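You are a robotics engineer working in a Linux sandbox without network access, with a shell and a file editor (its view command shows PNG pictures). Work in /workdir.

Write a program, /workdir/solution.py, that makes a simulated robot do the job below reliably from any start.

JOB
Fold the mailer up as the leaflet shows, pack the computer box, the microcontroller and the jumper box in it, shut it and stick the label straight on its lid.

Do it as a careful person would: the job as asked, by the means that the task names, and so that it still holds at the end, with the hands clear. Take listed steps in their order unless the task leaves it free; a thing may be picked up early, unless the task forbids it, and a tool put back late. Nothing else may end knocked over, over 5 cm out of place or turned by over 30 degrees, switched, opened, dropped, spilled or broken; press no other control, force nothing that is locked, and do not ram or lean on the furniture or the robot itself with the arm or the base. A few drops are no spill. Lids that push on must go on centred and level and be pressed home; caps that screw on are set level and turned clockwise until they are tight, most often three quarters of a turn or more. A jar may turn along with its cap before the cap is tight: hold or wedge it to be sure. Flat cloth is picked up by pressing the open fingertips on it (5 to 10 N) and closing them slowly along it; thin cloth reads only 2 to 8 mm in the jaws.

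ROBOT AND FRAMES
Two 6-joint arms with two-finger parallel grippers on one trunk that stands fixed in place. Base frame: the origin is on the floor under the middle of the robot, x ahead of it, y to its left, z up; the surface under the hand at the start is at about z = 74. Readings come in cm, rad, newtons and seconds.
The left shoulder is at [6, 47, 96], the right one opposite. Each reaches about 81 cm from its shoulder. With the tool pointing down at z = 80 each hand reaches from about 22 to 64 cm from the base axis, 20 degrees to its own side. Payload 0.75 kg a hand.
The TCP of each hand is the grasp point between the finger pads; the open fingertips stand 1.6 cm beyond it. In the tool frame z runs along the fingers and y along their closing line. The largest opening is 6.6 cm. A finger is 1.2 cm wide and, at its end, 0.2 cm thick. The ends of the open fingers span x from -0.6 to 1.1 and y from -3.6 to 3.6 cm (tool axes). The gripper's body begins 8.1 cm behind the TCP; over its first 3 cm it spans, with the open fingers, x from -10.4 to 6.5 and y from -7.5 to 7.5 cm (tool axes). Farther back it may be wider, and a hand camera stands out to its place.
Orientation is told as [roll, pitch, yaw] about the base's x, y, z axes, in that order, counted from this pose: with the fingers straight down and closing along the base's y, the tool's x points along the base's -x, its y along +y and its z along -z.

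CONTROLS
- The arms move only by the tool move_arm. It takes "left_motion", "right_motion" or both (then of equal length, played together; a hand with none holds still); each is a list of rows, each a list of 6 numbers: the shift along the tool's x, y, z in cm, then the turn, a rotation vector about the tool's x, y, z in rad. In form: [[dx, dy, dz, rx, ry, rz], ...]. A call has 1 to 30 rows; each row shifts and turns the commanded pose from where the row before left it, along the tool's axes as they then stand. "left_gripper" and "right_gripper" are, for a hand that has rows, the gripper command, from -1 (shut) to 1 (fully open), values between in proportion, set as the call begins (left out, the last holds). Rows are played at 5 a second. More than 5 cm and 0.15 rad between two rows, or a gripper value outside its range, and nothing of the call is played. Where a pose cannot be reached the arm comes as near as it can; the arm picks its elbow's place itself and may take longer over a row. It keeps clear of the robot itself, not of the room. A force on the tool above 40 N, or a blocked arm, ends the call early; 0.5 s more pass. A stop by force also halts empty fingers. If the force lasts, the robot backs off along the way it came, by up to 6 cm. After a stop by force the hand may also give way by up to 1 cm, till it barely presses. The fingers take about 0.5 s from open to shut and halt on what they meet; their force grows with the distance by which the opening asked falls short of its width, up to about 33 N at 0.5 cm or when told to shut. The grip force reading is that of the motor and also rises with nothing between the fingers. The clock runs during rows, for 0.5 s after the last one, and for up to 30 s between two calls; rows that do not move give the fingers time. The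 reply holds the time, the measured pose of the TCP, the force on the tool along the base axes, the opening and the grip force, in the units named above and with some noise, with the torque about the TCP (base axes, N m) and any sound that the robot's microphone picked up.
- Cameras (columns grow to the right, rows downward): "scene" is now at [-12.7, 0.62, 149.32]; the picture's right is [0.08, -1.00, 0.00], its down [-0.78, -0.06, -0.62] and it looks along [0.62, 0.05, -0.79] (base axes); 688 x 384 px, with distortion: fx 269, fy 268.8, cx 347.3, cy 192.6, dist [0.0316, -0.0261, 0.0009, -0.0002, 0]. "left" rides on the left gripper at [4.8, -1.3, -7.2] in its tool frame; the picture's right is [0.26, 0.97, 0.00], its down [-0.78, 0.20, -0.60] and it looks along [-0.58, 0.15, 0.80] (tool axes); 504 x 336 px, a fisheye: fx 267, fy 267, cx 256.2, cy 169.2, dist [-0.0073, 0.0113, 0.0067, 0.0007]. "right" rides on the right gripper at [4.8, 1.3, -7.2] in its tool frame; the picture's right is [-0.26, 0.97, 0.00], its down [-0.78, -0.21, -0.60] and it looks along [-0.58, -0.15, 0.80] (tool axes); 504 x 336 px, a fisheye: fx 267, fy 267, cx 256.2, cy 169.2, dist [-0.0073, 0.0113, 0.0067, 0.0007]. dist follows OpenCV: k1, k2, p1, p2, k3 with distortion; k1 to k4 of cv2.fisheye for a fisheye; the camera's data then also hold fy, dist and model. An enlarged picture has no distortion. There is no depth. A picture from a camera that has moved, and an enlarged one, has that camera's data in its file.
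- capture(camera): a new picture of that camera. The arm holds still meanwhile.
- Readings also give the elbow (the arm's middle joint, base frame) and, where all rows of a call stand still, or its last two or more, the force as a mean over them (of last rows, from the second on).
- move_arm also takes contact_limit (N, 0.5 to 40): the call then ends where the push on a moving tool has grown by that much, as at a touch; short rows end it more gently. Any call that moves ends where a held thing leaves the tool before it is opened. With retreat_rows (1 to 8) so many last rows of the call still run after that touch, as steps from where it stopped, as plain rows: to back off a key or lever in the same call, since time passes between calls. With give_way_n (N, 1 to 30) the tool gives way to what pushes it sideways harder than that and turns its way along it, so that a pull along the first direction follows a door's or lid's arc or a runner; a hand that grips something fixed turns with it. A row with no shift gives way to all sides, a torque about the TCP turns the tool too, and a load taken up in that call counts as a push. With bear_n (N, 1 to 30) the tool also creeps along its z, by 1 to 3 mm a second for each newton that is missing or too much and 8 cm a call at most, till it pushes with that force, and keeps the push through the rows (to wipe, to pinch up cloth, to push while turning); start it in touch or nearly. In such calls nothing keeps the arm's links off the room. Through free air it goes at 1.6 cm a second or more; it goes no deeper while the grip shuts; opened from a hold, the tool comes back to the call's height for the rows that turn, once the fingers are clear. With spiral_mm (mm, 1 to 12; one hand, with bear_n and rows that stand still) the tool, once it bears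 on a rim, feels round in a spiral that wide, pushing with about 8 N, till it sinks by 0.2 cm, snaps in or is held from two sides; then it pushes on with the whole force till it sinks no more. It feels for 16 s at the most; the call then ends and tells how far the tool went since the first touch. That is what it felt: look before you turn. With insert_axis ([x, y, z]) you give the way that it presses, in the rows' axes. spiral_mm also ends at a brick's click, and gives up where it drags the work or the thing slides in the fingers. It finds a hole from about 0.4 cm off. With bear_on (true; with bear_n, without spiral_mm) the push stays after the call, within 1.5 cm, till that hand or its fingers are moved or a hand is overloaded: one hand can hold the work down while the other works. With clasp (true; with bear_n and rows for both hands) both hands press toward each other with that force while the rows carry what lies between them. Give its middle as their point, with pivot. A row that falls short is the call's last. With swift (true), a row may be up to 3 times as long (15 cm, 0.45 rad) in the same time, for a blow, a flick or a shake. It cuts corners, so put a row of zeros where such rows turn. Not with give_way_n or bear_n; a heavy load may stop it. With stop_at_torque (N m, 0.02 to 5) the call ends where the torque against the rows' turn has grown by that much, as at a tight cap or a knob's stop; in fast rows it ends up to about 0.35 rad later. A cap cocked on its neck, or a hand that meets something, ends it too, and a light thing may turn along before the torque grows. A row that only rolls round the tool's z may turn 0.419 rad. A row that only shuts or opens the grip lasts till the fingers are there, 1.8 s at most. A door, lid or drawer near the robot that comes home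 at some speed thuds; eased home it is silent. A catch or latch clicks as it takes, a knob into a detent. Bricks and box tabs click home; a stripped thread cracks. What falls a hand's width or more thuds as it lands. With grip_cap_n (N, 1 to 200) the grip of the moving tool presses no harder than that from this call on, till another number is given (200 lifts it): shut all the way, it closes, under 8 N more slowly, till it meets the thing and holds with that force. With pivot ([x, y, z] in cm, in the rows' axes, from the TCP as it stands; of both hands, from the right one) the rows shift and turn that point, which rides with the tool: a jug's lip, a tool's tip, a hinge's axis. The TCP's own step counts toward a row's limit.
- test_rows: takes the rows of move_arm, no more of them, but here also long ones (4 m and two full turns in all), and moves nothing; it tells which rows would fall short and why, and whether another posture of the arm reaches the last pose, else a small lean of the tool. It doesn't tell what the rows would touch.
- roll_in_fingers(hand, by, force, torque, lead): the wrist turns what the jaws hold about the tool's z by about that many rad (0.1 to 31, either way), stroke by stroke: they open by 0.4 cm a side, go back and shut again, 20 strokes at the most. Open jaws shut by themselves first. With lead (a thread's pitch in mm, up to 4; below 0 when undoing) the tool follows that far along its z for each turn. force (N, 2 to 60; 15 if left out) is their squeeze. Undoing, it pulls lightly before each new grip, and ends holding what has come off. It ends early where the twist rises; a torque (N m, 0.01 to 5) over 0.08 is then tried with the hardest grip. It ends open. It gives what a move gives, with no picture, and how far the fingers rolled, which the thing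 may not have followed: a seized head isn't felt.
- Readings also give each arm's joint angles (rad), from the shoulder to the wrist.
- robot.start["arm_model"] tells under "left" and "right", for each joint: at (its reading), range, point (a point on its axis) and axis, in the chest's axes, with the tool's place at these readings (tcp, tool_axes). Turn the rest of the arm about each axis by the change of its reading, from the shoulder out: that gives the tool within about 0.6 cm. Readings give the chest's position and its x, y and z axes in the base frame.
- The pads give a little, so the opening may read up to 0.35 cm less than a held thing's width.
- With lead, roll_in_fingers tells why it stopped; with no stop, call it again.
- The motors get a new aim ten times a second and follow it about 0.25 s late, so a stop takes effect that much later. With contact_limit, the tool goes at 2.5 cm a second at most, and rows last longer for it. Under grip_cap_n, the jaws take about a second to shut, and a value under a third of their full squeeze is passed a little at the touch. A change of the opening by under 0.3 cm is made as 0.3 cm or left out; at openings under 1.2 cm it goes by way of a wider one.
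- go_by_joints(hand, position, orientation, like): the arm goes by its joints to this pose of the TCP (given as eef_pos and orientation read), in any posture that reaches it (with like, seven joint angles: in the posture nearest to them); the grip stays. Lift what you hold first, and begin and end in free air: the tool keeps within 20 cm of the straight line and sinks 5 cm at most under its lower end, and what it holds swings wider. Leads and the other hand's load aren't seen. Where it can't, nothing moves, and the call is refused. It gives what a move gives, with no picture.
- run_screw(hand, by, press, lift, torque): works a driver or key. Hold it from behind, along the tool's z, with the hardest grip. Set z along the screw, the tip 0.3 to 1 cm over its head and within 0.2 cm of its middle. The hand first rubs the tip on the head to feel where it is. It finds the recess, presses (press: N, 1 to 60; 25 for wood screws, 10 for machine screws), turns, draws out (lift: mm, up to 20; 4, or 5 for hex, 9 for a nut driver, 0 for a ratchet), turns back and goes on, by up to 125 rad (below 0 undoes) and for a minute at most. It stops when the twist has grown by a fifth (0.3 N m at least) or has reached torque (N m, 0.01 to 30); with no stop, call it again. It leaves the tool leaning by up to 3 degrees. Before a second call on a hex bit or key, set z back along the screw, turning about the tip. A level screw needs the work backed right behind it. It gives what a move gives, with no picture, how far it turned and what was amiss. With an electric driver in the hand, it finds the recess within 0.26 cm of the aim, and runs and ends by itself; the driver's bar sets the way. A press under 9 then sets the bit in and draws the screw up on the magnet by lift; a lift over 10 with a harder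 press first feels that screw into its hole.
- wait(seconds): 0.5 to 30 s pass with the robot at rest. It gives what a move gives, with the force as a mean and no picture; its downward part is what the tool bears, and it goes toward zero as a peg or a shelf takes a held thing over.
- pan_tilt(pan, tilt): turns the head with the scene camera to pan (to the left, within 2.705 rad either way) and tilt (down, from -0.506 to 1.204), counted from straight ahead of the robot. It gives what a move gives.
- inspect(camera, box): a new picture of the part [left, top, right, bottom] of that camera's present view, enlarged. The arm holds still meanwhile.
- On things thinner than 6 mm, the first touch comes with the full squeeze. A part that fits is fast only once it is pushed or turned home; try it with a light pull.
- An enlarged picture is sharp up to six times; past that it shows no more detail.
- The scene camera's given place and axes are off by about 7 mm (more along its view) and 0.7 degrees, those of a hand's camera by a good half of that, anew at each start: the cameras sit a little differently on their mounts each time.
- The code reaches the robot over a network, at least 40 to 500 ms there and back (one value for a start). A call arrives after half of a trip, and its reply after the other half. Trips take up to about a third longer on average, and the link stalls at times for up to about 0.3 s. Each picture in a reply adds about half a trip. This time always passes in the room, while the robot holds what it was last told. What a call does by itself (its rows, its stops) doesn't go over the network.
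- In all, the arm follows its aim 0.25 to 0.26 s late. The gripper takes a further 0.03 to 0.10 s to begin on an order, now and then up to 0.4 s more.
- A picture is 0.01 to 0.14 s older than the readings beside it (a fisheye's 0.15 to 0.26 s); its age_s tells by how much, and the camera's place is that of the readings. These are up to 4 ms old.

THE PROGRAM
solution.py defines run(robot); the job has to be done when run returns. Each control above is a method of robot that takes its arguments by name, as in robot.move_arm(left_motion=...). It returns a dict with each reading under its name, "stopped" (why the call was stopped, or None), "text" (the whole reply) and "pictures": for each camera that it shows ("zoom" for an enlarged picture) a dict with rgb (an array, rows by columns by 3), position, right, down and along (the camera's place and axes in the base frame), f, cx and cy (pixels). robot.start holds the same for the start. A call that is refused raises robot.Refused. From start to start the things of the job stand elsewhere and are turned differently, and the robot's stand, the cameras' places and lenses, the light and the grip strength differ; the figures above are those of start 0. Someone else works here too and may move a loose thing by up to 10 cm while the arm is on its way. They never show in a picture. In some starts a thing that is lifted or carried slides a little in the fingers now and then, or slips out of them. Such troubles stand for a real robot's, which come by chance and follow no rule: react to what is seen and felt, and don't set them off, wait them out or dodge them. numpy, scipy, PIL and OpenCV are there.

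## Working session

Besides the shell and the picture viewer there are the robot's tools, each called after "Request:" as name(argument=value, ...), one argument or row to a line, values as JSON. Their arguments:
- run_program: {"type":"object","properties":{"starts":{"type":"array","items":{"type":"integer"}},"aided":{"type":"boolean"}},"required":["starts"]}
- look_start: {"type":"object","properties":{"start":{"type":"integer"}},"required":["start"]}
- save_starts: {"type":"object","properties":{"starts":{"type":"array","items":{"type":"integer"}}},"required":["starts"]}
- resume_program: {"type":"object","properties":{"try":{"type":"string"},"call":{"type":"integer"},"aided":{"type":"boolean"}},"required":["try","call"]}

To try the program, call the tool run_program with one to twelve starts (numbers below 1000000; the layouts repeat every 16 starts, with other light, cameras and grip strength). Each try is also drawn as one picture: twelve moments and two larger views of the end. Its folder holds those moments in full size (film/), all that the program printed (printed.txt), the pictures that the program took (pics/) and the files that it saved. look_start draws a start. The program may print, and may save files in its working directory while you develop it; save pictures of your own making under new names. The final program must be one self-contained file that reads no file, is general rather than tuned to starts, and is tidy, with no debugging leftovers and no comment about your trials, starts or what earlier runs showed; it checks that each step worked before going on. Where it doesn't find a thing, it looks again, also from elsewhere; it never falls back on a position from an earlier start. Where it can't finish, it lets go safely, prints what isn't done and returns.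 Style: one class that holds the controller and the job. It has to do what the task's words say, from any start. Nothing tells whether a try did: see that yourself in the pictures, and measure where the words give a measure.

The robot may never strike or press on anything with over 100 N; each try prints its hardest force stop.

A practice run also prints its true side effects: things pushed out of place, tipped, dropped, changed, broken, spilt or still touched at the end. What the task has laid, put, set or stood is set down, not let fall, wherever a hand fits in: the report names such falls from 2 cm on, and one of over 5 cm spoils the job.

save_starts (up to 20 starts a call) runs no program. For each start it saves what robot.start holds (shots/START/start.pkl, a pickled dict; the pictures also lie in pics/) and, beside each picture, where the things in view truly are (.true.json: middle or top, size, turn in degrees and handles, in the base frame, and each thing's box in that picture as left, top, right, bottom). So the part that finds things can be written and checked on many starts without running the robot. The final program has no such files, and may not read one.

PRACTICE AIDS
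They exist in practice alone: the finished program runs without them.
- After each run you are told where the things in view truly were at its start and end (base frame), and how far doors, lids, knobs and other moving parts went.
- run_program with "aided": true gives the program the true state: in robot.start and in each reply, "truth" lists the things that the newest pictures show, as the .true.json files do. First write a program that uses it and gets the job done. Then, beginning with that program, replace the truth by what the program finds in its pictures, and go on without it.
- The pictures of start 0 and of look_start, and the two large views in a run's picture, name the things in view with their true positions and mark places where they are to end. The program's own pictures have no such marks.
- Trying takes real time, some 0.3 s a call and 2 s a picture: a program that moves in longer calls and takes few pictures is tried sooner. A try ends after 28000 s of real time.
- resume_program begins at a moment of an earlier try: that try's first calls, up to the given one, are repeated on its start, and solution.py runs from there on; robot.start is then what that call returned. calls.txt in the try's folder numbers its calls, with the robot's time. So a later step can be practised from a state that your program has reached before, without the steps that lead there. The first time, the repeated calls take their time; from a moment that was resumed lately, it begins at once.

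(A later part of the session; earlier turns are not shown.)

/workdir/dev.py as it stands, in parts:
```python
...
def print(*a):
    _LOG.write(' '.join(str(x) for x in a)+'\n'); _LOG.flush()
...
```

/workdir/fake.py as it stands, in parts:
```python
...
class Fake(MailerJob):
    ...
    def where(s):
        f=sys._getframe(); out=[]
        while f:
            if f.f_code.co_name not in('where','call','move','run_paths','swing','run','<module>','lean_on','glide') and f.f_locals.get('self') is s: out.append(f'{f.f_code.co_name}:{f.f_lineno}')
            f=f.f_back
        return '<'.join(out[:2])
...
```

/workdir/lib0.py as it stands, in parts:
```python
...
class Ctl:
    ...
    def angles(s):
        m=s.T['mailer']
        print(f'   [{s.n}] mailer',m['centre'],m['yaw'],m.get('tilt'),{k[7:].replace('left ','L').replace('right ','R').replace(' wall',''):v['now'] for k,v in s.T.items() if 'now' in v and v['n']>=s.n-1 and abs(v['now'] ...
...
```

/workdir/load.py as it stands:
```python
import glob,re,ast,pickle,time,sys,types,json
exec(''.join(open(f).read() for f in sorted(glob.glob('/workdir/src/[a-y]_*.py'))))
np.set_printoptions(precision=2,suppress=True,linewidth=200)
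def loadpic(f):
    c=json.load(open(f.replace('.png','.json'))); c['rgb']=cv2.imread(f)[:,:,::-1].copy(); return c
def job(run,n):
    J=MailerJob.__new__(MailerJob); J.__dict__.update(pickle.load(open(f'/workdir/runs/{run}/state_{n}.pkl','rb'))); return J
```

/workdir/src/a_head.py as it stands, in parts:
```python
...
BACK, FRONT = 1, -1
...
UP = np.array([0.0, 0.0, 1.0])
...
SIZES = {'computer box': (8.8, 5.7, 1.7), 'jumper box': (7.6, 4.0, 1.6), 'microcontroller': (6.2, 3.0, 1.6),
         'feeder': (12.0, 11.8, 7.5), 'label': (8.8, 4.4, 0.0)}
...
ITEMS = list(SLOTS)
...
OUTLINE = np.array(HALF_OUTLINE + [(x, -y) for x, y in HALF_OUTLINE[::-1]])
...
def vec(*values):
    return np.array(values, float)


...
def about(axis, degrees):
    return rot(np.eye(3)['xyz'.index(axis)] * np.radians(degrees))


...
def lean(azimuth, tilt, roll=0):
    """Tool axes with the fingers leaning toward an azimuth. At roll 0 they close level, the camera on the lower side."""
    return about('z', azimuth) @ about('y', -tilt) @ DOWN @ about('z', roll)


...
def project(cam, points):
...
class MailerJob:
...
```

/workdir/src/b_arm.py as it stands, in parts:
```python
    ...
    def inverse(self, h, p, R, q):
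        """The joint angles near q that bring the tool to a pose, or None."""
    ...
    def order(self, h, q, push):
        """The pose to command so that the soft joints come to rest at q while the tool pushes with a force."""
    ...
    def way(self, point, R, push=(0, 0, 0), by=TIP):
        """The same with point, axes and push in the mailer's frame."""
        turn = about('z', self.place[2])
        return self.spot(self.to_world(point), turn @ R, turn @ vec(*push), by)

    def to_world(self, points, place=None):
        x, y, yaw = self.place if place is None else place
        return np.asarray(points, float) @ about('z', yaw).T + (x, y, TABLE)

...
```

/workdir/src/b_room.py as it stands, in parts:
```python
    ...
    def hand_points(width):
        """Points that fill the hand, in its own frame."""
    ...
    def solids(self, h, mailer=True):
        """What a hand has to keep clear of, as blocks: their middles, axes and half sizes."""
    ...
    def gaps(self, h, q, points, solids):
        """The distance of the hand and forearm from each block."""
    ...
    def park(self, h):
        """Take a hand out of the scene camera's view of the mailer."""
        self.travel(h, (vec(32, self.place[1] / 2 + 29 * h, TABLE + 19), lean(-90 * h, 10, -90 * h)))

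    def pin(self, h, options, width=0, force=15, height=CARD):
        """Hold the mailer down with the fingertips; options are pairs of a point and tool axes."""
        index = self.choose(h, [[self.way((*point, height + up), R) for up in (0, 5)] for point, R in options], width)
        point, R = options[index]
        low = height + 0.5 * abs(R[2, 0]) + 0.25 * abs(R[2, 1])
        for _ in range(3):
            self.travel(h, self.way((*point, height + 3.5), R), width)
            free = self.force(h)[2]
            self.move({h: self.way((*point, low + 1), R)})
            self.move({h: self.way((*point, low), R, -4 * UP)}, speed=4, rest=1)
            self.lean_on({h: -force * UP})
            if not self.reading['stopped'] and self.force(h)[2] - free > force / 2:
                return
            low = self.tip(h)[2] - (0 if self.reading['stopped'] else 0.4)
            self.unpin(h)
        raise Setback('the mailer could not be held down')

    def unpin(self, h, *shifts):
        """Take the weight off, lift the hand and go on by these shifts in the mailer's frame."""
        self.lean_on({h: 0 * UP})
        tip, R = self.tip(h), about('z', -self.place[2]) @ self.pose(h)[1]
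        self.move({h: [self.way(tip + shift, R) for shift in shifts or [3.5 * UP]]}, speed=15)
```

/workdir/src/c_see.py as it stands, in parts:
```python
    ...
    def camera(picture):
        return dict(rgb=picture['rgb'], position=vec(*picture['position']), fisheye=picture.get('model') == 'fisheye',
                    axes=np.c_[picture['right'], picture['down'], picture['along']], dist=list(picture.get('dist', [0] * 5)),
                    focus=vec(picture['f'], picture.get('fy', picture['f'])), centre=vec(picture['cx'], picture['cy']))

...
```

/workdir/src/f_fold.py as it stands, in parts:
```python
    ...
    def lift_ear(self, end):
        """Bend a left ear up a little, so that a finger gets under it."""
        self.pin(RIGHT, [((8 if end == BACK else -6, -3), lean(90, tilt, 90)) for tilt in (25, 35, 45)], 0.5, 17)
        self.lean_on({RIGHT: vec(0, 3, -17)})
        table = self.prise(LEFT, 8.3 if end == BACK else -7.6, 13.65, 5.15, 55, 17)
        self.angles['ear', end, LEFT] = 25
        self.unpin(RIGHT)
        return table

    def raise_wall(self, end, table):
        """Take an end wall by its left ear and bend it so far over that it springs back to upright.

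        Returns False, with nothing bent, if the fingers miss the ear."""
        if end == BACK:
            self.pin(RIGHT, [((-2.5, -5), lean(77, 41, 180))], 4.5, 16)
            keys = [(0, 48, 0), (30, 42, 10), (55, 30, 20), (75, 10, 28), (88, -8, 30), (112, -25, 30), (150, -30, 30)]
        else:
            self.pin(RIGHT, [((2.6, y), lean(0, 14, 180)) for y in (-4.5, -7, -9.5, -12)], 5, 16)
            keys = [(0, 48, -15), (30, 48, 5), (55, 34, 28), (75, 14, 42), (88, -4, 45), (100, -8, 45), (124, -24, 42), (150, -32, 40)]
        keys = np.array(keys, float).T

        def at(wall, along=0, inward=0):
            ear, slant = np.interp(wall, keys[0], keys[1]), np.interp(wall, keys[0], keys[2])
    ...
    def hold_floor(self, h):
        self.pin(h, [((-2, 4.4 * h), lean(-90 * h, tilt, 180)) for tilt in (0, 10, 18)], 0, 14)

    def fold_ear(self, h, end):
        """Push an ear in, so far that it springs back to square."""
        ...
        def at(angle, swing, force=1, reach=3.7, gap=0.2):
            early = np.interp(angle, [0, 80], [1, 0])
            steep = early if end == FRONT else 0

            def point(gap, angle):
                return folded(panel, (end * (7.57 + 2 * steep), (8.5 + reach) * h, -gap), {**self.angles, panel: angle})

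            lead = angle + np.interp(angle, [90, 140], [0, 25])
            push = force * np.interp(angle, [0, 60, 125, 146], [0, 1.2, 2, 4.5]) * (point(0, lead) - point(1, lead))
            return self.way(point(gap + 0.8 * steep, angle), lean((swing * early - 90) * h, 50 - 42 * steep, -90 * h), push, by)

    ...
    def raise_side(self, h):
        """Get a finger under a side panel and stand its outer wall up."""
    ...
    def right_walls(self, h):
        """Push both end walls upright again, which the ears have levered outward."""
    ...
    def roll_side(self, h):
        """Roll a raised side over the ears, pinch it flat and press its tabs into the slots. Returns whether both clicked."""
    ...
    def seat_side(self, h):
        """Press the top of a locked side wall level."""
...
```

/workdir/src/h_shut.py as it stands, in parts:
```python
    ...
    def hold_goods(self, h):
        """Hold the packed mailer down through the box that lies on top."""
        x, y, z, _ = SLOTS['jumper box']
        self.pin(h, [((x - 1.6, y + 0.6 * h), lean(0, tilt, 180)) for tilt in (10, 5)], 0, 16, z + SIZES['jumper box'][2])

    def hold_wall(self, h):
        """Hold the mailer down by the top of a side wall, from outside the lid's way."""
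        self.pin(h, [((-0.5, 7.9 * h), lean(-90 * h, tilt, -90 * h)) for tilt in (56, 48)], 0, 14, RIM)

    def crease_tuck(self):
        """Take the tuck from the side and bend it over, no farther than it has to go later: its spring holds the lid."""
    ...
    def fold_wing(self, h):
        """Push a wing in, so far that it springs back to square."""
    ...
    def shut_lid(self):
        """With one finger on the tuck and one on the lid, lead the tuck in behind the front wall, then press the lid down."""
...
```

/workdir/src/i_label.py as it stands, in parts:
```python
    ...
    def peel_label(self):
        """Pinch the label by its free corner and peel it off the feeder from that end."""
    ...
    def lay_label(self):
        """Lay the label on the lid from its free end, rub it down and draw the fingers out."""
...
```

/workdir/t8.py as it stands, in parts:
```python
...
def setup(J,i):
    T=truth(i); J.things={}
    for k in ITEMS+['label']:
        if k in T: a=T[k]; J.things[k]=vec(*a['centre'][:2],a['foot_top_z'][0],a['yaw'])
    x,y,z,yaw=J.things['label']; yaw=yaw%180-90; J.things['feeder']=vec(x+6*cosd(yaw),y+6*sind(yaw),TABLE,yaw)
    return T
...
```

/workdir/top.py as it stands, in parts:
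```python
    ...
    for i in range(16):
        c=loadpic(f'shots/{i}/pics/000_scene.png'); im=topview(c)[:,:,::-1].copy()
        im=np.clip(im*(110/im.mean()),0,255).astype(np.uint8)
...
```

View /workdir/tmp/b.png

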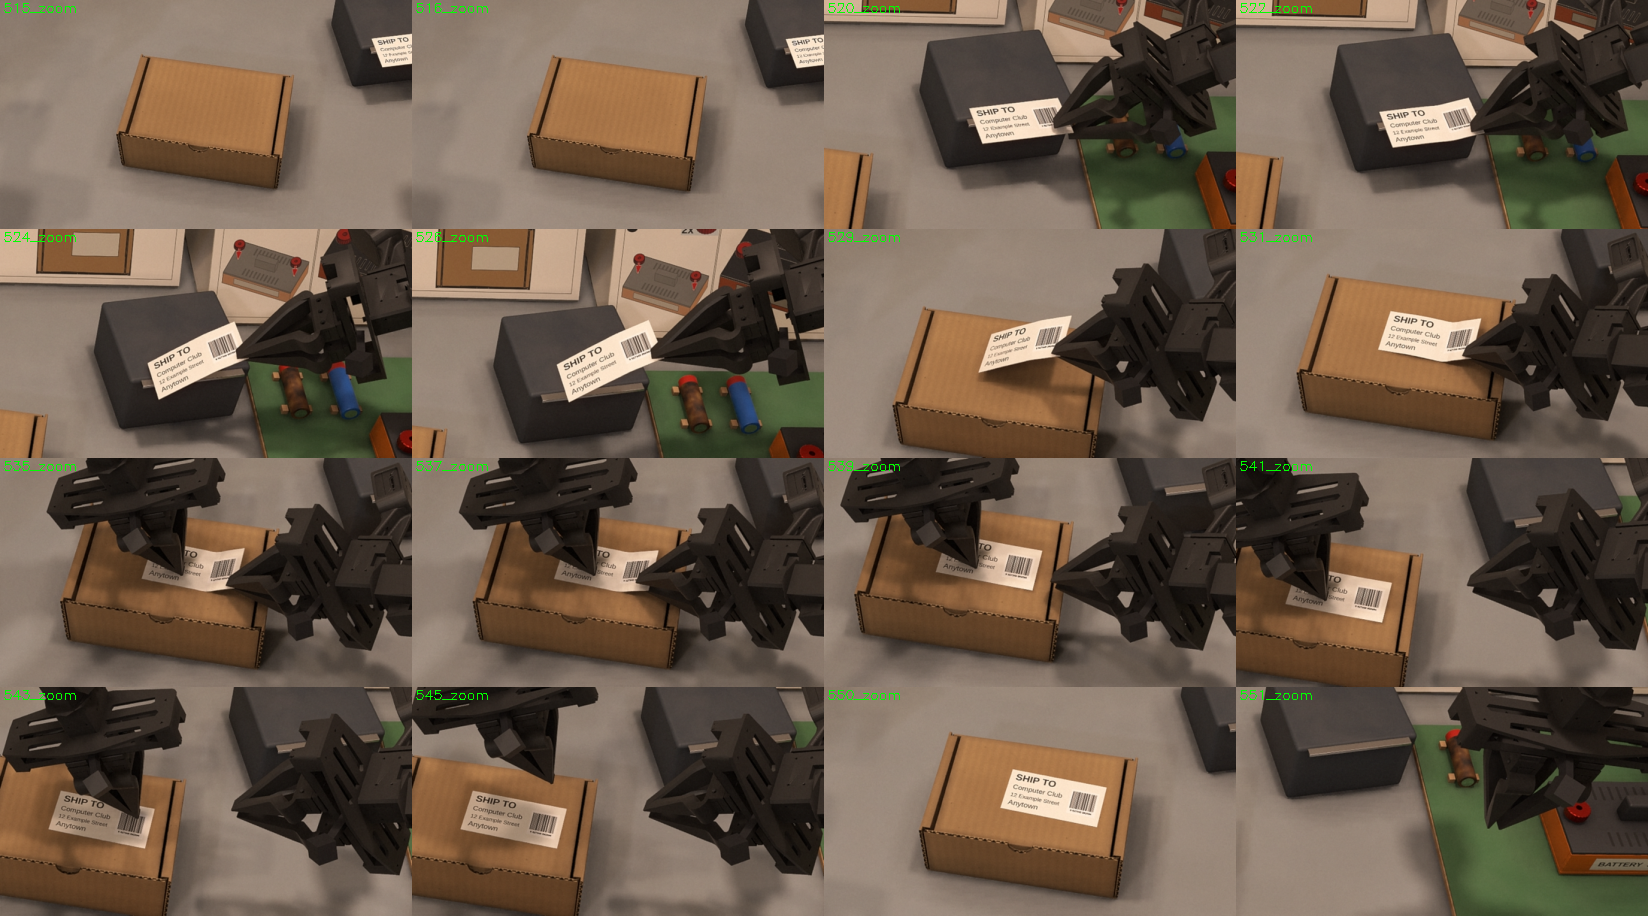

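View /workdir/runs/072_start3/film.png

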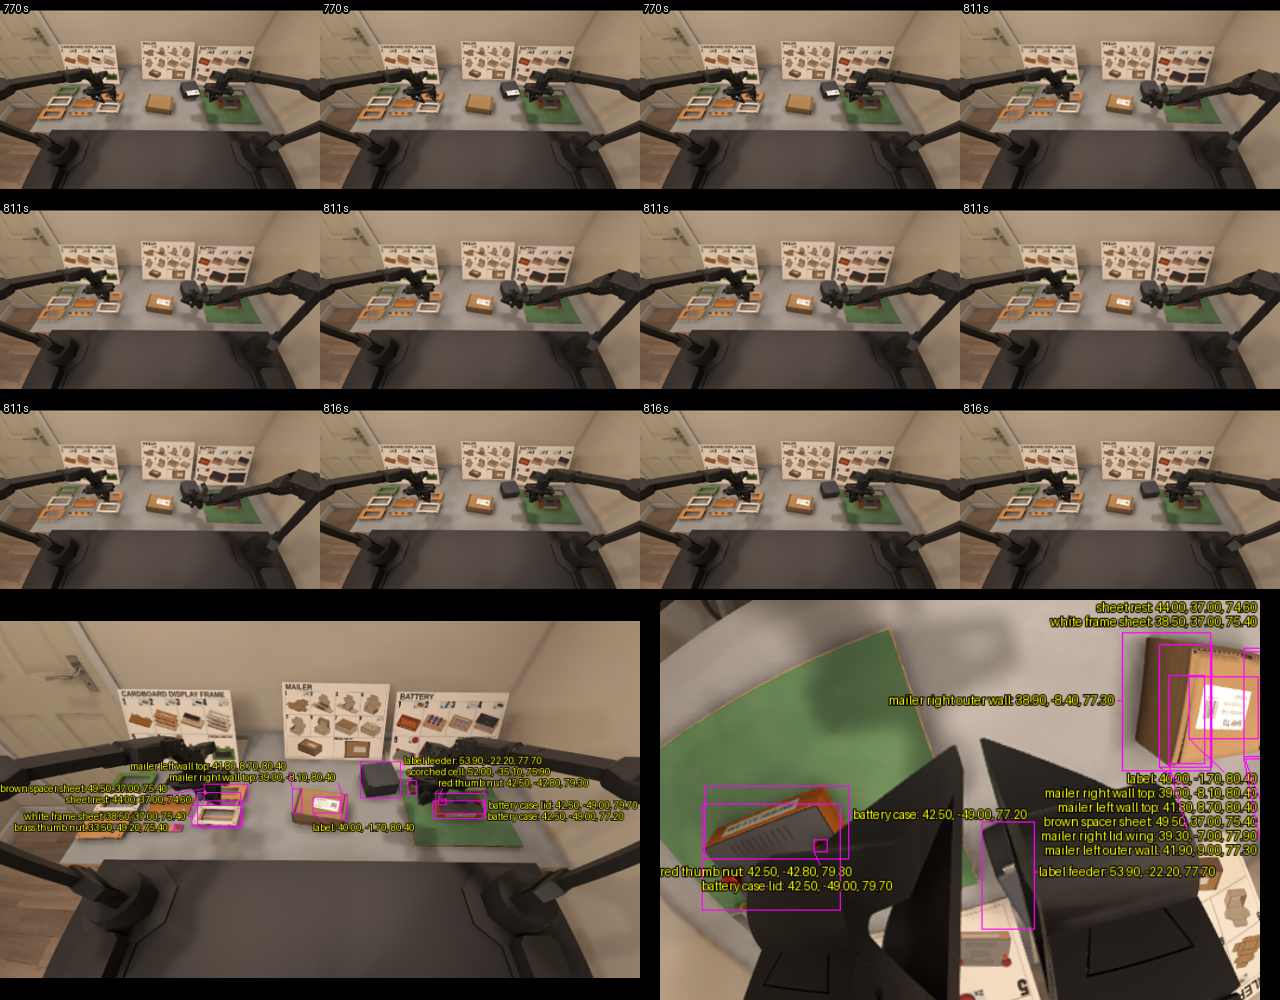

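```bash
cd /workdir
cat dev_old.py | sed -n 1,200p | grep -n "def " ; grep -n -A22 "def drag" dev_old.py; tail -3 runs/062_start3/calls.txt | cut -c1-200; grep -h "== mark" runs/0[3-6]*/log.txt | tail -30
```

```text
5:def print(*a):
8:    def __init__(s,robot,state=None):
14:    def take(s,o):
18:    def call(s,control,**k):
24:    def mark(s,tag=''):
29:    def show(s,tag='',hands=(1,-1),by=TIP):
35:    def angles(s,tag=''):
39:    def look(s,p=(3,0,3),r=12,tag=''):
41:def goto(c,h,w,grip=None,**k):
44:def truth_place(c,p=(3,0,3),r=20,tag=''):
46:def Rw(f,h,psi,e,a): return about('y',-f*psi)@about('x',h*e)@about('z',-f*h*a)@lean(-90*h,90,-90*h)
47:def wallpt(f,w,r,y,d=0.15): return vec(f*(5.67+r*cosd(w)+d*sind(w)),y,0.15+r*sind(w)-d*cosd(w))
48:def drag(c,target,F=5):
58:def keyed(K,w):
60:def pin3(c,h,pt,R,width,F=16):
66:def unpin(c,h,z=9):
68:def prise3(c,h,x,edge,L,top=55,F=10,tilt=14,n_=17,sp=5):
78:def lift_ear(c,f,h):
84:def wall3(c,f,h,z,top=140,hold=20):
87:    def A(w,wd=0,F=1,y=9.9):
103:def floor_pin(c,h,F=14):
109:def SIDE(h,o,t): return {('outer',h):o,('top',h):t/2,('inner',h):t/2}
111:def push_ear(c,f,h,w,top=132,hold=10,r=2.3):
113:    def A(e,F=1,d=3.7,off=0.4):
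120:def SIDE(h,o,t): return {('outer',h):o,('top',h):np.interp(t,[0,100,180],[0,20,90]),('inner',h):t-np.interp(t,[0,100,180],[0,20,90])}
121:def raise_side(c,h,z=0,x=0):
123:    def A(o,t,s,tilt,F=2.2,off=0.1):
132:def roll_side(c,h,x=0):
134:    def A(o,t,s,tilt,tw,wd,off=0.1,F=(0,0)):
144:def repush(c,f,h,top=94):
155:def brace(c,h,F=15):
158:    def L(t): c.show(t,(h,),by); c.look((6,0,9),19)
166:def now(c,k,d=0):
168:def hold_back(c,h,w,y=6.8,r=4.5,tilt=72):
174:def wall4(c,f,h,z,top=148,hold=15):
177:    def A(w,Ft=0,Fr=0,y=9.9):
195:def poke_back(c,h,top=99):
200:def push_ear2(c,f,h,w,top=146,hold=10,r=1.9,e0=0,F=4.5):
48:def drag(c,target,F=5):
49-    W=lambda h,z,f=0: c.way((0,7*h,z),lean(-90*h,30,0),(0,0,-f))
50-    c.swing({h:c.posture(h,*W(h,4)[:2]) for h in NAME},grip={1:3,-1:3})
51-    c.move({h:[W(h,1.2),W(h,0.5,3),W(h,0.5,F)] for h in NAME},speed=5,rest=1); c.show('press')
52-    a=c.place.copy(); ways={1:[],-1:[]}
53-    for t in np.linspace(0,1,6)[1:]:
54-        c.place=a+(vec(*target)-a)*t
55-        for h in NAME: ways[h].append(W(h,0.5,F))
56-    c.move(ways,speed=4,rest=2); c.show('dragged')
57-    c.move({h:W(h,4) for h in NAME}); truth_place(c,tag='drag')
58-def keyed(K,w):
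59-    K=np.array(K,float); return [np.interp(w,K[:,0],K[:,i]) for i in range(1,K.shape[1])]
60-def pin3(c,h,pt,R,width,F=16):
61-    goto(c,h,c.way((*pt,9),R),grip=width)
62-    low=0.35+0.5*np.hypot(R[0,2],R[1,2])
63-    c.move({h:[c.way((*pt,1.5),R)]},speed=12)
64-    c.move({h:[c.way((*pt,low),R,-3*UP)]},speed=4,rest=1)
65-    c.lean_on({h:-F*UP}); c.show('pinned',(h,))
66-def unpin(c,h,z=9):
67-    p,R=c.pose(h); c.lean_on({h:0*UP}); c.move({h:[(p+z*UP,R,vec(0,0,0),TIP)]},speed=15)
68-def prise3(c,h,x,edge,L,top=55,F=10,tilt=14,n_=17,sp=5):
69-    n=vec(0,h,0); E=vec(x,edge*h,0); by=vec(0.35,3.45*h,1.5); R=lean(-90*h,tilt,-90*h)
70-    goto(c,h,c.way(E+1.2*n+3*UP,R,by=by),grip=6.6)
292 475.5 s move_arm
293 483.2 s move_arm
294 483.3 s inspect
== mark 185 squeezed t=325.9
== mark 171 100 t=314.4
== mark 180 178 t=322.2
== mark 186 pressed t=327.1
== mark 179 broken t=319.2
== mark 189 168 t=327.5
== mark 191 squeezed t=329.2
== mark 201 shut t=336.4
== mark 211 pressed t=343.8
== mark 227 pinned t=364.1
== mark 243 ears t=400.7
== mark 258 raised t=425.2
== mark 274 shut t=441.9
== mark 280 done t=448.4
== mark 230 pinned t=370.1
== mark 242 ears t=407.7
== mark 252 raised t=432.9
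== mark 283 done t=458.1
== mark 242 ears t=409.1
== mark 252 raised t=435.2
== mark 296 done t=486.3
== mark 294 done t=483.2
== mark 353 packed t=593.9
== mark 370 wing t=630.9
== mark 388 wing t=683.4
== mark 421 tuck t=724.2
== mark 446 shut t=774.9
== mark 409 tuck t=707.0
== mark 434 shut t=758.0
== mark 442 back t=770.0
```

```bash
cd /workdir && cat > t15.py <<'E'
from t8 import *
J=job('062_start3',294); im=np.full((4*330,4*400,3),255,np.uint8)
for i in range(16):
    T=setup(J,i); m=[a for k,a in T.items() if k=='mailer']
    cam=MailerJob.camera(loadpic(f'shots/{i}/pics/000_scene.png')); L=J.things['label']
    x,y=np.meshgrid(np.linspace(72,14,330),np.linspace(L[1]+58,L[1]-12.3,400),indexing='ij')
    px=project(cam,np.c_[x.ravel(),y.ravel(),np.full(x.size,74.)]).reshape(330,400,2).astype(np.float32)
    t=cv2.remap(cam['rgb'],px[...,0],px[...,1],cv2.INTER_CUBIC)[:,:,::-1].copy()
    P=lambda p: np.c_[(L[1]+58-p[:,1])*400/70.3,(72-p[:,0])*330/58].round().astype(np.int32)
    for k,v in J.things.items():
        c=(np.array([(1,1,0),(1,-1,0),(-1,-1,0),(-1,1,0)])*SIZES[k]/2)@about('z',v[3]).T+v[:3]; cv2.polylines(t,[P(c)],True,(0,0,255),1)
    cv2.polylines(t,[P(J.to_world(np.c_[OUTLINE,0*OUTLINE[:,0]],(33.3,L[1]+25,-5)))],True,(255,0,0),1)
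    cv2.putText(t,f'{i} y{L[1]+25:.0f}',(4,18),0,0.6,(0,255,0),2)
    im[i//4*330:i//4*330+330,i%4*400:i%4*400+400]=t
cv2.imwrite('tmp/b.png',im)
E
python3 t15.py
```

```text
(no output)
```

View /workdir/tmp/b.png

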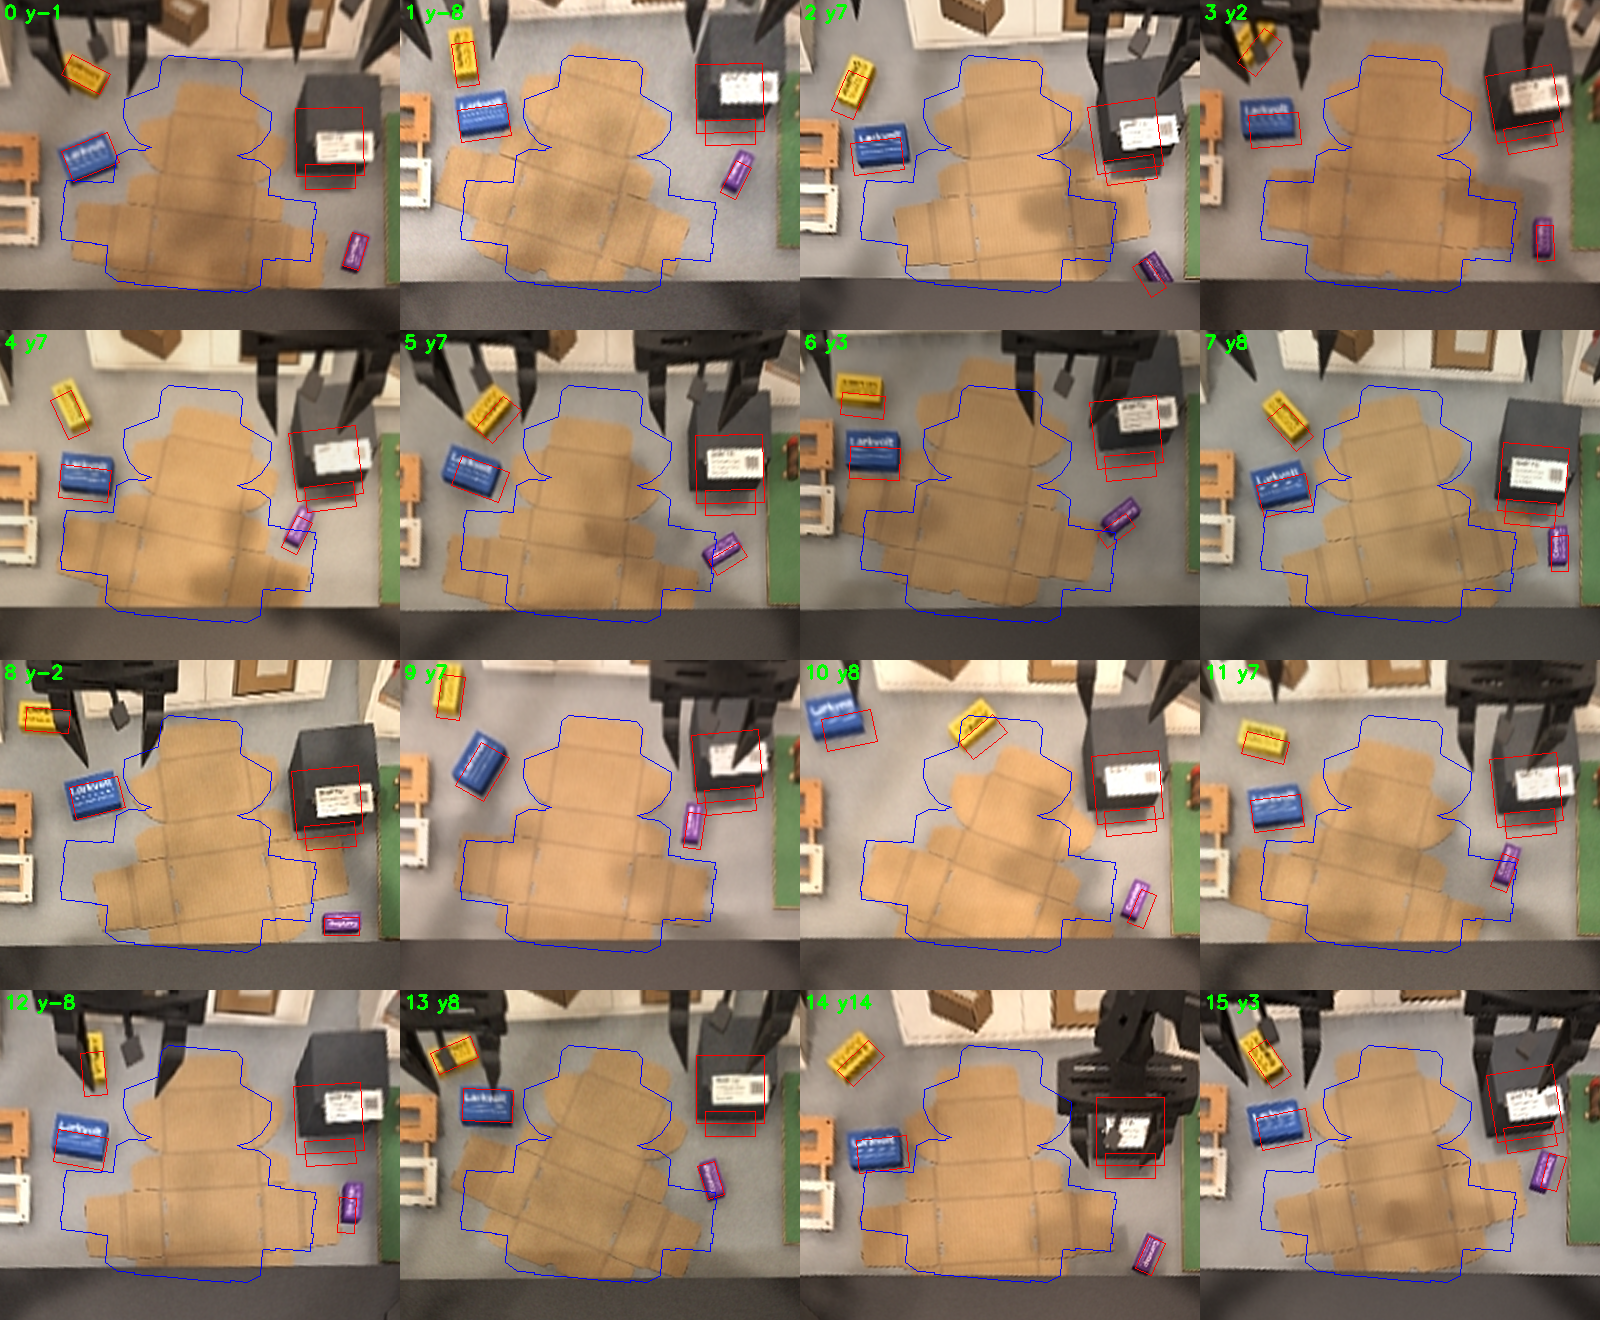

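```bash
cd /workdir && cat > t16.py <<'E'
from fake import *
import collections
def flow(c):
    yield 'earB',lambda:c.lift_ear(BACK)
    yield 'earF',lambda:c.lift_ear(FRONT)
    yield 'wallB',lambda:c.raise_wall(BACK,0)
    yield 'wallF',lambda:c.raise_wall(FRONT,0)
    for h in (1,-1):
        yield 'hold',lambda:(c.park(h),c.hold_floor(-h))
        for e in (BACK,FRONT): yield f'ear{h}{e}',lambda:c.fold_ear(h,e)
        yield f'raise{h}',lambda:c.raise_side(h)
        yield f'right{h}',lambda:c.right_walls(h)
        yield f'roll{h}',lambda:(c.roll_side(h),c.seat_side(h),c.park(h),c.unpin(-h,9*UP),c.park(-h))
    for h in (1,-1): yield f'wing{h}',lambda:(c.hold_goods(-h),c.fold_wing(h),c.park(h),c.unpin(-h,6*UP),c.park(-h))
    yield 'tuck',lambda:(c.hold_wall(-1),c.crease_tuck())
    yield 'shut',lambda:(c.shut_lid(),c.park(1),c.unpin(-1),c.park(-1))
    yield 'label',lambda:(c.peel_label(),c.lay_label())
for ly,y,yaw in eval(sys.argv[1]):
    c=Fake(); c.lim=0.3; c.angles={}; c.things={'label':vec(41,ly,81.55,-90),'feeder':vec(47,ly,74,0)}; c.place=vec(33.3,y,yaw); c.park(1); c.park(-1); out=[]
    for name,f in flow(c):
        c.notes=[]
        try: f()
        except Setback as e: out.append(f'{name}: {str(e)[4:]}')
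        N=[re.sub(r"^\S+ ","",n).replace("'","") for n in c.notes if 'travel' not in n or '-' in n.split(' ',2)[2]]
        if N: out.append(f'{name}: '+'; '.join(list(dict.fromkeys(N))[:2])[:130])
    print('==',ly,y,yaw,c.n,*out,sep='\n   ' )
E
sed -i 's/self.things.pop(.label.)/self.things.pop("label")/;s/"label")/'"'label')/" src/i_label.py; (python3 t16.py "[(-33,-6.5,-5),(-23,2,-5)]" > tmp/o1 &  python3 t16.py "[(-17,7,-5),(-11,11.5,-5)]" > tmp/o2; wait); cat tmp/o1 tmp/o2 | cut -c1-160
```

```text
==
   -33
   -6.5
   -5
   201
   earF: h-1 [(deck, -0.1)]; h-1 [(deck, -0.2)]
   wallB: left hand cannot reach [44.3  3.2 74.8]
   wallB: h-1 [(deck, -0.2)]; h-1 [(deck, -0.4)]
   wallF: h-1 [(deck, -0.5)]
   ear11: h1 [("(inner, 1)", -0.1), (table, 0.2)]; h1 [(table, 0.2)]
   raise1: h1 [(hand, -0.4)]
   roll1: h1 [(hand, -0.1)]; h1 [(hand, -0.5)]
   ear-11: h-1 [(table, -2.9), ("(inner, -1)", -0.1), ("(top, -1)", 0.0)]; h-1 [(table, -2.9), (feeder, -1.8), (label, 0.2)]
   ear-1-1: h-1 [(label, 0.2)]
   raise-1: h-1 [(hand, -0.4)]
   right-1: h-1 [(deck, -0.2)]
   roll-1: h-1 [(label, 0.0)]; h-1 [(hand, 0.1)]
   wing1: left hand cannot reach [50.2 -3.3 76.8]
   wing1: h1 [(table, -1.6)]
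   wing-1: h1 [(hand, -3.1), (hand, -2.3), (hand, -1.9)]; h1 [(hand, -5.3), (hand, -4.5), (hand, -2.2)]
   tuck: left hand cannot reach [61.4  3.  74.5]
   shut: left hand cannot reach [64.4 -8.9 76.6]
==
   -23
   2
   -5
   239
   earF: h-1 [(deck, -0.2)]; h-1 [(deck, -0.4)]
   wallB: h-1 [(deck, -0.2)]; h-1 [(deck, -0.4)]
   wallF: h-1 [(lid, -0.1)]
   raise1: h1 [("(inner, 1)", -0.1), ("(outer, 1)", 0.1), ("(top, 1)", 0.2)]; h1 [(hand, -0.4)]
   roll1: h1 [(hand, -0.1)]; h1 [(hand, -0.5)]
   ear-11: h-1 [(feeder, -0.3), (label, 0.2)]; h-1 [(feeder, -0.2), (label, 0.0)]
   ear-1-1: h-1 [(label, 0.2)]
   raise-1: h-1 [(hand, -0.4)]
   right-1: h-1 [(deck, -0.2)]; h-1 [(deck, 0.3)]
   roll-1: h-1 [(label, 0.0)]; h-1 [(hand, -0.1)]
   wing1: h-1 [(deck, -0.2)]
   label: h-1 [(deck, 0.3)]
==
   -17
   7
   -5
   187
   earF: h-1 [(deck, 0.2)]; h-1 [(deck, -0.3)]
   wallB: right hand cannot reach [30.   1.1 75.3]
   ear11: h1 [("(inner, 1)", -0.1), (table, 0.2)]; h1 [(table, 0.2)]
   raise1: h1 [("(inner, 1)", -0.1), ("(top, 1)", 0.1), ("(outer, 1)", 0.2)]; h1 [(hand, -0.4)]
   roll1: h1 [(hand, 0.2)]; h1 [(hand, -0.1)]
   ear-11: h-1 [(table, -2.5), (feeder, -2.0), ("(inner, -1)", -0.1)]; h-1 [(feeder, -3.3), (table, -2.5), (label, 0.3)]
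   ear-1-1: h-1 [(label, 0.2)]
   raise-1: h-1 [(hand, -0.4)]
   right-1: h-1 [(deck, -0.2)]; h-1 [(deck, 0.2)]
   roll-1: h-1 [] jump 0.35; h-1 [(hand, -0.1)]
   wing1: right hand cannot reach [31.7  8.3 79.1]
   wing-1: h-1 [(feeder, -3.7), (table, -1.6), (label, 0.2)]; h-1 [(feeder, -3.6), (table, -1.6)]
   tuck: left hand cannot reach [61.4 16.5 74.5]
   shut: left hand cannot reach [64.4  4.6 76.6]
   label: h-1 [(deck, 0.2)]
==
   -11
   11.5
   -5
   187
   earF: h-1 [(deck, 0.2)]; h-1 [(deck, -0.2)]
   wallB: right hand cannot reach [30.   5.6 75.3]
   ear11: h1 [("(inner, 1)", -0.1), (table, 0.2)]; h1 [(table, 0.2)]
   raise1: h1 [("(inner, 1)", -0.1), ("(top, 1)", 0.2), ("(outer, 1)", 0.2)]
   ear-11: h-1 [(table, -2.5), (feeder, -1.3), (mat, -0.5)]; h-1 [(feeder, -3.3), (table, -2.5), (label, 0.3)]
   ear-1-1: h-1 [(label, 0.2)]
   raise-1: h-1 [(hand, -0.4)]
   right-1: h-1 [(deck, -0.2)]; h-1 [(deck, 0.2)]
   roll-1: h-1 [] jump 0.39; h-1 [(hand, -0.1)]
   wing1: right hand cannot reach [31.7 12.8 79.1]
   wing-1: h-1 [(feeder, -3.6), (table, -1.6), (mat, -0.2)]; h-1 [(feeder, -3.6), (table, -1.6), (mat, 0.2)]
   tuck: left hand cannot reach [61.4 21.  74.5]
   shut: left hand cannot reach [64.4  9.1 76.6]
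   label: h-1 [(deck, 0.2)]
```

```bash
cd /workdir && cat > t17.py <<'E'
from fake import *
from multiprocessing import Pool
class Quick(Fake):
    def run_paths(s,paths,grip=None,carrying=False,**o):
        for h,g in (grip or {}).items(): s.w[h]=g or (s.held if 'grip_cap_n' in o else 0)
        if o.get('grip_cap_n')==200: s.clicks+=2
        for h,path in paths.items():
            if not s.where().startswith('travel'):
                Q=np.array([s.goal[h][0]]+[q for q,_ in path]); s.jmp=max(s.jmp,np.abs(np.diff(Q,axis=0)).max())
                sol=s.solids(h,False); P=s.hand_points(s.w[h])
                for q,push in path[::4]+path[-1:]:
                    g=s.gaps(h,q,P,sol); p2,R2=s.order(h,q,push); qq=s.inverse(h,p2,R2,q)
                    if qq is None: s.oor=True
                    else: s.deck=min(s.deck,s.gaps(h,qq,P,[c[:1] for c in sol])[0])
                    s.feed=min(s.feed,g[3:].min())
            s.goal[h]=path[-1]
        return True
    def route(s,h,t,p): return [t]
W={('wall',1):86,('wall',-1):86}; E={('ear',e,h):90 for e in (1,-1) for h in (1,-1)}
S=lambda h:{(k,h):90 for k in('outer','top','inner')}; BOX={**W,**E,**S(1),**S(-1),('wall',1):90,('wall',-1):90}
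OPS={'earB':({},lambda c:c.lift_ear(BACK)),'earF':({},lambda c:c.lift_ear(FRONT)),'wallB':({},lambda c:c.raise_wall(BACK,0)),'wallF':({('wall',1):86},lambda c:c.raise_wall(FRONT,0))}
for h,n in((1,'L'),(-1,'R')):
    OPS.update({'hold'+n:(W,lambda c,h=h:c.hold_floor(h)),'eB'+n:(W,lambda c,h=h:c.fold_ear(h,BACK)),'eF'+n:(W,lambda c,h=h:c.fold_ear(h,FRONT)),'raise'+n:({**W,**E},lambda c,h=h:c.raise_side(h)),
      'right'+n:({**W,**E},lambda c,h=h:c.right_walls(h)),'roll'+n:({**W,**E},lambda c,h=h:(c.roll_side(h),c.seat_side(h))),'goods'+n:(BOX,lambda c,h=h:c.hold_goods(h)),'wing'+n:(BOX,lambda c,h=h:c.fold_wing(h))})
OPS.update({'wall':(BOX,lambda c:c.hold_wall(-1)),'tuck':(BOX,lambda c:c.crease_tuck()),'shut':({**BOX,'tuck':48},lambda c:c.shut_lid()),'lay':({**BOX,'lid':90,'tuck':90},lambda c:c.lay_label())})
def one(name):
    row=[]
    for yaw in YAWS:
        for y in YS:
            c=Quick(); c.angles=dict(OPS[name][0]); ly=y-25; c.things={'label':vec(41,ly,81.55,-90),'feeder':vec(47,ly,74,0)}; c.place=vec(X,y,yaw); c.jmp=0; c.deck=c.feed=9; c.oor=False
            try: OPS[name][1](c); row.append('O' if c.oor else 'j' if c.jmp>0.45 else 'd' if c.deck<0.8 else 'f' if c.feed<0 else '.')
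            except Setback as e: row.append('X' if 'left' in str(e) else 'x')
        row.append('  ')
    return f'{name:7}'+''.join(row)
YS=(-8,-5,-2,1,4,7,10,13); YAWS=(-15,-10,-5,0,5); X=33.3
if __name__=='__main__':
    print(YS,YAWS)
    with Pool(2) as p: print(*p.map(one,sys.argv[1:] or list(OPS)),sep='\n')
E
export OMP_NUM_THREADS=1 OPENBLAS_NUM_THREADS=1; time python3 t17.py
```

```text
(-8, -5, -2, 1, 4, 7, 10, 13) (-15, -10, -5, 0, 5)
earB   X.......  ........  .......O  ........  ......OO  
earF   dddddddd  dddddddd  ....dddd  ........  ..dddddd  
wallB  XXdxxxxx  XOdxxxxx  Xddddxxx  X.......  X.......  
wallF  .......d  ........  ........  ........  d...dddd  
holdL  ........  ........  ........  ........  ........  
eBL    ........  ........  ........  ........  ........  
eFL    ........  ........  ........  ........  ........  
raiseL ........  ........  ........  ........  ........  
rightL ........  ........  ........  ........  ........  
rollL  ........  ........  ........  ........  ........  
goodsL ........  ........  ........  ........  ........  
wingL  ........  ........  ........  ........  ........  
holdR  ......OO  ........  ........  ........  ........  
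eBR    ....ffff  ..ffffxf  ffffffff  ffffffff  ffffffff  
eFR    jjjjjjjj  ......jd  ........  ........  ........  
raiseR ddddddjj  ........  ........  ........  ........  
rightR dddddddd  ........  ........  ........  ........  
rollR  ddddjjjj  ......jj  ........  ........  ........  
goodsR .....xxx  .....xxx  .....xxx  ...ddxxx  ...ddxxx  
wingR  ........  ........  ........  ........  ........  
wall   ........  ........  ........  ........  ........  
tuck   ........  ........  ........  XXO.....  XXXXX...  
shut   XX......  X.......  X.......  ........  ........  
lay    ddxxxxOd  dddddxxx  ........  ........  ........  
real	0m24.512s
user	0m45.240s
sys	0m0.259s
```

```bash
cd /workdir && python3 - <<'E'
def sub(f,a,b):
    s=open(f).read(); assert a in s,a; open(f,'w').write(s.replace(a,b))
sub('src/b_room.py',"for up in (0, 5)] for point, R in options], width)","for up in (-2.5, 5)] for point, R in options], width)")
sub('src/f_fold.py',"[((-2.5, -5), lean(77, 41, 180))], 4.5, 16)","[((x, -5), lean(azimuth, 41, 180)) for x in (-2.5, -1.7) for azimuth in (77, 84, 91, 98)], 4.5, 16)")
sub('src/f_fold.py',"[((8 if end == BACK else -6, -3), lean(90, tilt, 90)) for tilt in (25, 35, 45)]","[((8 if end == BACK else -6, -3), lean(90, tilt, 90)) for tilt in (25, 15, 35, 45)]")
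sub('src/h_shut.py',"[((x - 1.6, y + 0.6 * h), lean(0, tilt, 180)) for tilt in (10, 5)]","[((x - 1.6, y + 0.6 * h), about('x', -h * out) @ lean(0, 10, 180)) for out in (0, 10, 20, 28)]")
E
export OMP_NUM_THREADS=1 OPENBLAS_NUM_THREADS=1; python3 t17.py earF wallB goodsR goodsL; cat > t18.py <<'E'
from t17 import *
for lx,dy in ((40,25),(41,27),(44,25),(41,23.5)):
  for yaw in (-8,-3):
    c=Fake(); c.lim=1.0; c.angles=dict(W); ly=-18; c.things={'label':vec(lx,ly,81.55,-90),'feeder':vec(lx+6,ly,74,0)}; c.place=vec(33.3,ly+dy,yaw); c.park(1); c.park(-1); c.notes=[]; c.angles['ear',1,-1]=-10
    c.fold_ear(-1,BACK); print(lx,dy,yaw,[n[-70:] for n in c.notes if 'feeder' in n or 'label' in n][:3])
E
python3 t18.py
```

```text
(-8, -5, -2, 1, 4, 7, 10, 13) (-15, -10, -5, 0, 5)
earF   dddddddd  ..dddddd  ........  ........  ..dddddd  
wallB  XXdddddd  XOdddddd  X.......  X.......  X.......  
goodsR .....ddd  .....ddd  .....ddd  ...ddddd  ....dddd  
goodsL ........  ........  ........  ........  ........  
40 25 -8 ["travel:485<fold_ear:817 h-1 [('feeder', -0.3), ('label', 0.2)]", "fold_ear:818 h-1 [('feeder', -0.7), ('label', 0.2)]", "fold_ear:819 h-1 [('feeder', -0.2), ('label', 0.0)]"]
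40 25 -3 ["travel:485<fold_ear:817 h-1 [('feeder', -1.3), ('label', 0.0)]", "fold_ear:818 h-1 [('feeder', -1.5), ('label', 0.2)]", "fold_ear:819 h-1 [('feeder', -1.1), ('label', 0.0)]"]
41 27 -8 ["travel:485<fold_ear:817 h-1 [('feeder', -0.3), ('label', 0.2)]", "fold_ear:818 h-1 [('feeder', -0.3), ('label', 0.2)]", "fold_ear:819 h-1 [('feeder', -0.2), ('label', 0.0)]"]
41 27 -3 ["travel:485<fold_ear:817 h-1 [('feeder', -0.3), ('label', 0.2)]", "fold_ear:818 h-1 [('feeder', -0.5), ('label', 0.2)]", "fold_ear:819 h-1 [('feeder', -0.2), ('label', 0.0)]"]
44 25 -8 ["travel:485<fold_ear:817 h-1 [('feeder', -0.3), ('label', 0.1)]", "fold_ear:818 h-1 [('feeder', -0.3), ('label', 0.1)]", "fold_ear:819 h-1 [('feeder', -0.2), ('label', 0.0)]"]
44 25 -3 ["travel:485<fold_ear:817 h-1 [('feeder', -0.3), ('label', 0.0)]", "fold_ear:818 h-1 [('feeder', -0.3), ('label', 0.2)]", "fold_ear:819 h-1 [('feeder', -0.2), ('label', 0.0)]"]
41 23.5 -8 ["travel:485<fold_ear:817 h-1 [('feeder', -0.2), ('label', 0.1)]", "fold_ear:818 h-1 [('feeder', -0.6), ('label', 0.2)]", "fold_ear:819 h-1 [('feeder', -0.2), ('label', 0.0)]"]
41 23.5 -3 ['ar:817 h-1 [(\'feeder\', -0.3), (\'label\', 0.1), ("(\'ear\', 1, -1)", 0.4)]', "fold_ear:818 h-1 [('feeder', -0.5), ('label', 0.1)]", "fold_ear:819 h-1 [('feeder', -0.3), ('label', 0.0)]"]
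```

```bash
cd /workdir && python3 - <<'E'
def sub(f,a,b):
    s=open(f).read(); assert a in s,a; open(f,'w').write(s.replace(a,b))
sub('src/f_fold.py',"            return self.way(point(gap + 0.8 * steep, angle), lean((swing * early - 90) * h, 50 - 42 * steep, -90 * h), push, by)",
"            tilt = np.interp(angle, [0, 80, 125], [38, 43, 50] if end == BACK else [8, 50, 50])\n            return self.way(point(gap + 0.8 * steep, angle), lean((swing * early - 90) * h, tilt, -90 * h), push, by)")
E
export OMP_NUM_THREADS=1; python3 t18.py | cut -c1-200 | head -4; cat > t19.py <<'E'
from t8 import *
R={}
for i in range(16):
  for cn in ('scene','left','right'):
    cam=MailerJob.camera(loadpic(f'shots/{i}/pics/000_{cn}.png')); t=json.load(open(f'shots/{i}/pics/000_{cn}.true.json')); t=t['things'] if isinstance(t,dict) else t
    for a in t:
        if a['name'] in ITEMS+['label','mailer back wall']:
            l,t_,r,b=a['box']; w=r-l; h=b-t_; p=cam['rgb'][max(0,t_+h//4):b-h//4+1,max(0,l+w//4):r-w//4+1].reshape(-1,3).astype(float)
            p=p[p.sum(1)>120]
            if len(p)>8: m=np.median(p,0); R.setdefault((a['name'],cn=='scene'),[]).append([*(m/(m.sum()+30)),m.sum()])
for k,v in R.items(): v=np.array(v); print(k,len(v),*[np.percentile(v[:,j],[5,50,95]).round(2) for j in range(4)])
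E
python3 t19.py
```

```text
40 25 -8 ['_ear:818 h-1 [(\'feeder\', -0.9), (\'label\', 0.0), ("(\'wing\', -1)", 0.6)]', "fold_ear:819 h-1 [('feeder', -1.4), ('label', 0.1)]", "fold_ear:820 h-1 [('feeder', -0.7), ('label', 0.1)]"]
40 25 -3 ['ar:818 h-1 [(\'feeder\', -1.3), (\'label\', 0.0), ("(\'ear\', 1, -1)", 0.4)]', "fold_ear:819 h-1 [('feeder', -1.2), ('label', 0.1)]", "fold_ear:820 h-1 [('feeder', -0.8), ('label', 0.0)]"]
41 27 -8 ['d_ear:818 h-1 [(\'label\', 0.0), (\'feeder\', 0.1), ("(\'wing\', -1)", 0.6)]', "fold_ear:819 h-1 [('feeder', -0.5), ('label', 0.1)]", "fold_ear:820 h-1 [('label', 0.1), ('feeder', 0.6)]"]
41 27 -3 ['ar:818 h-1 [(\'feeder\', -0.2), (\'label\', 0.0), ("(\'ear\', 1, -1)", 0.4)]', "fold_ear:819 h-1 [('feeder', -0.2), ('label', 0.1)]", "fold_ear:820 h-1 [('feeder', 0.0), ('label', 0.1)]"]Traceback (most recent call last):
  File "/workdir/t19.py", line 8, in <module>
    l,t_,r,b=a['box']; w=r-l; h=b-t_; p=cam['rgb'][max(0,t_+h//4):b-h//4+1,max(0,l+w//4):r-w//4+1].reshape(-1,3).astype(float)
             ~^^^^^^^
KeyError: 'box'
```

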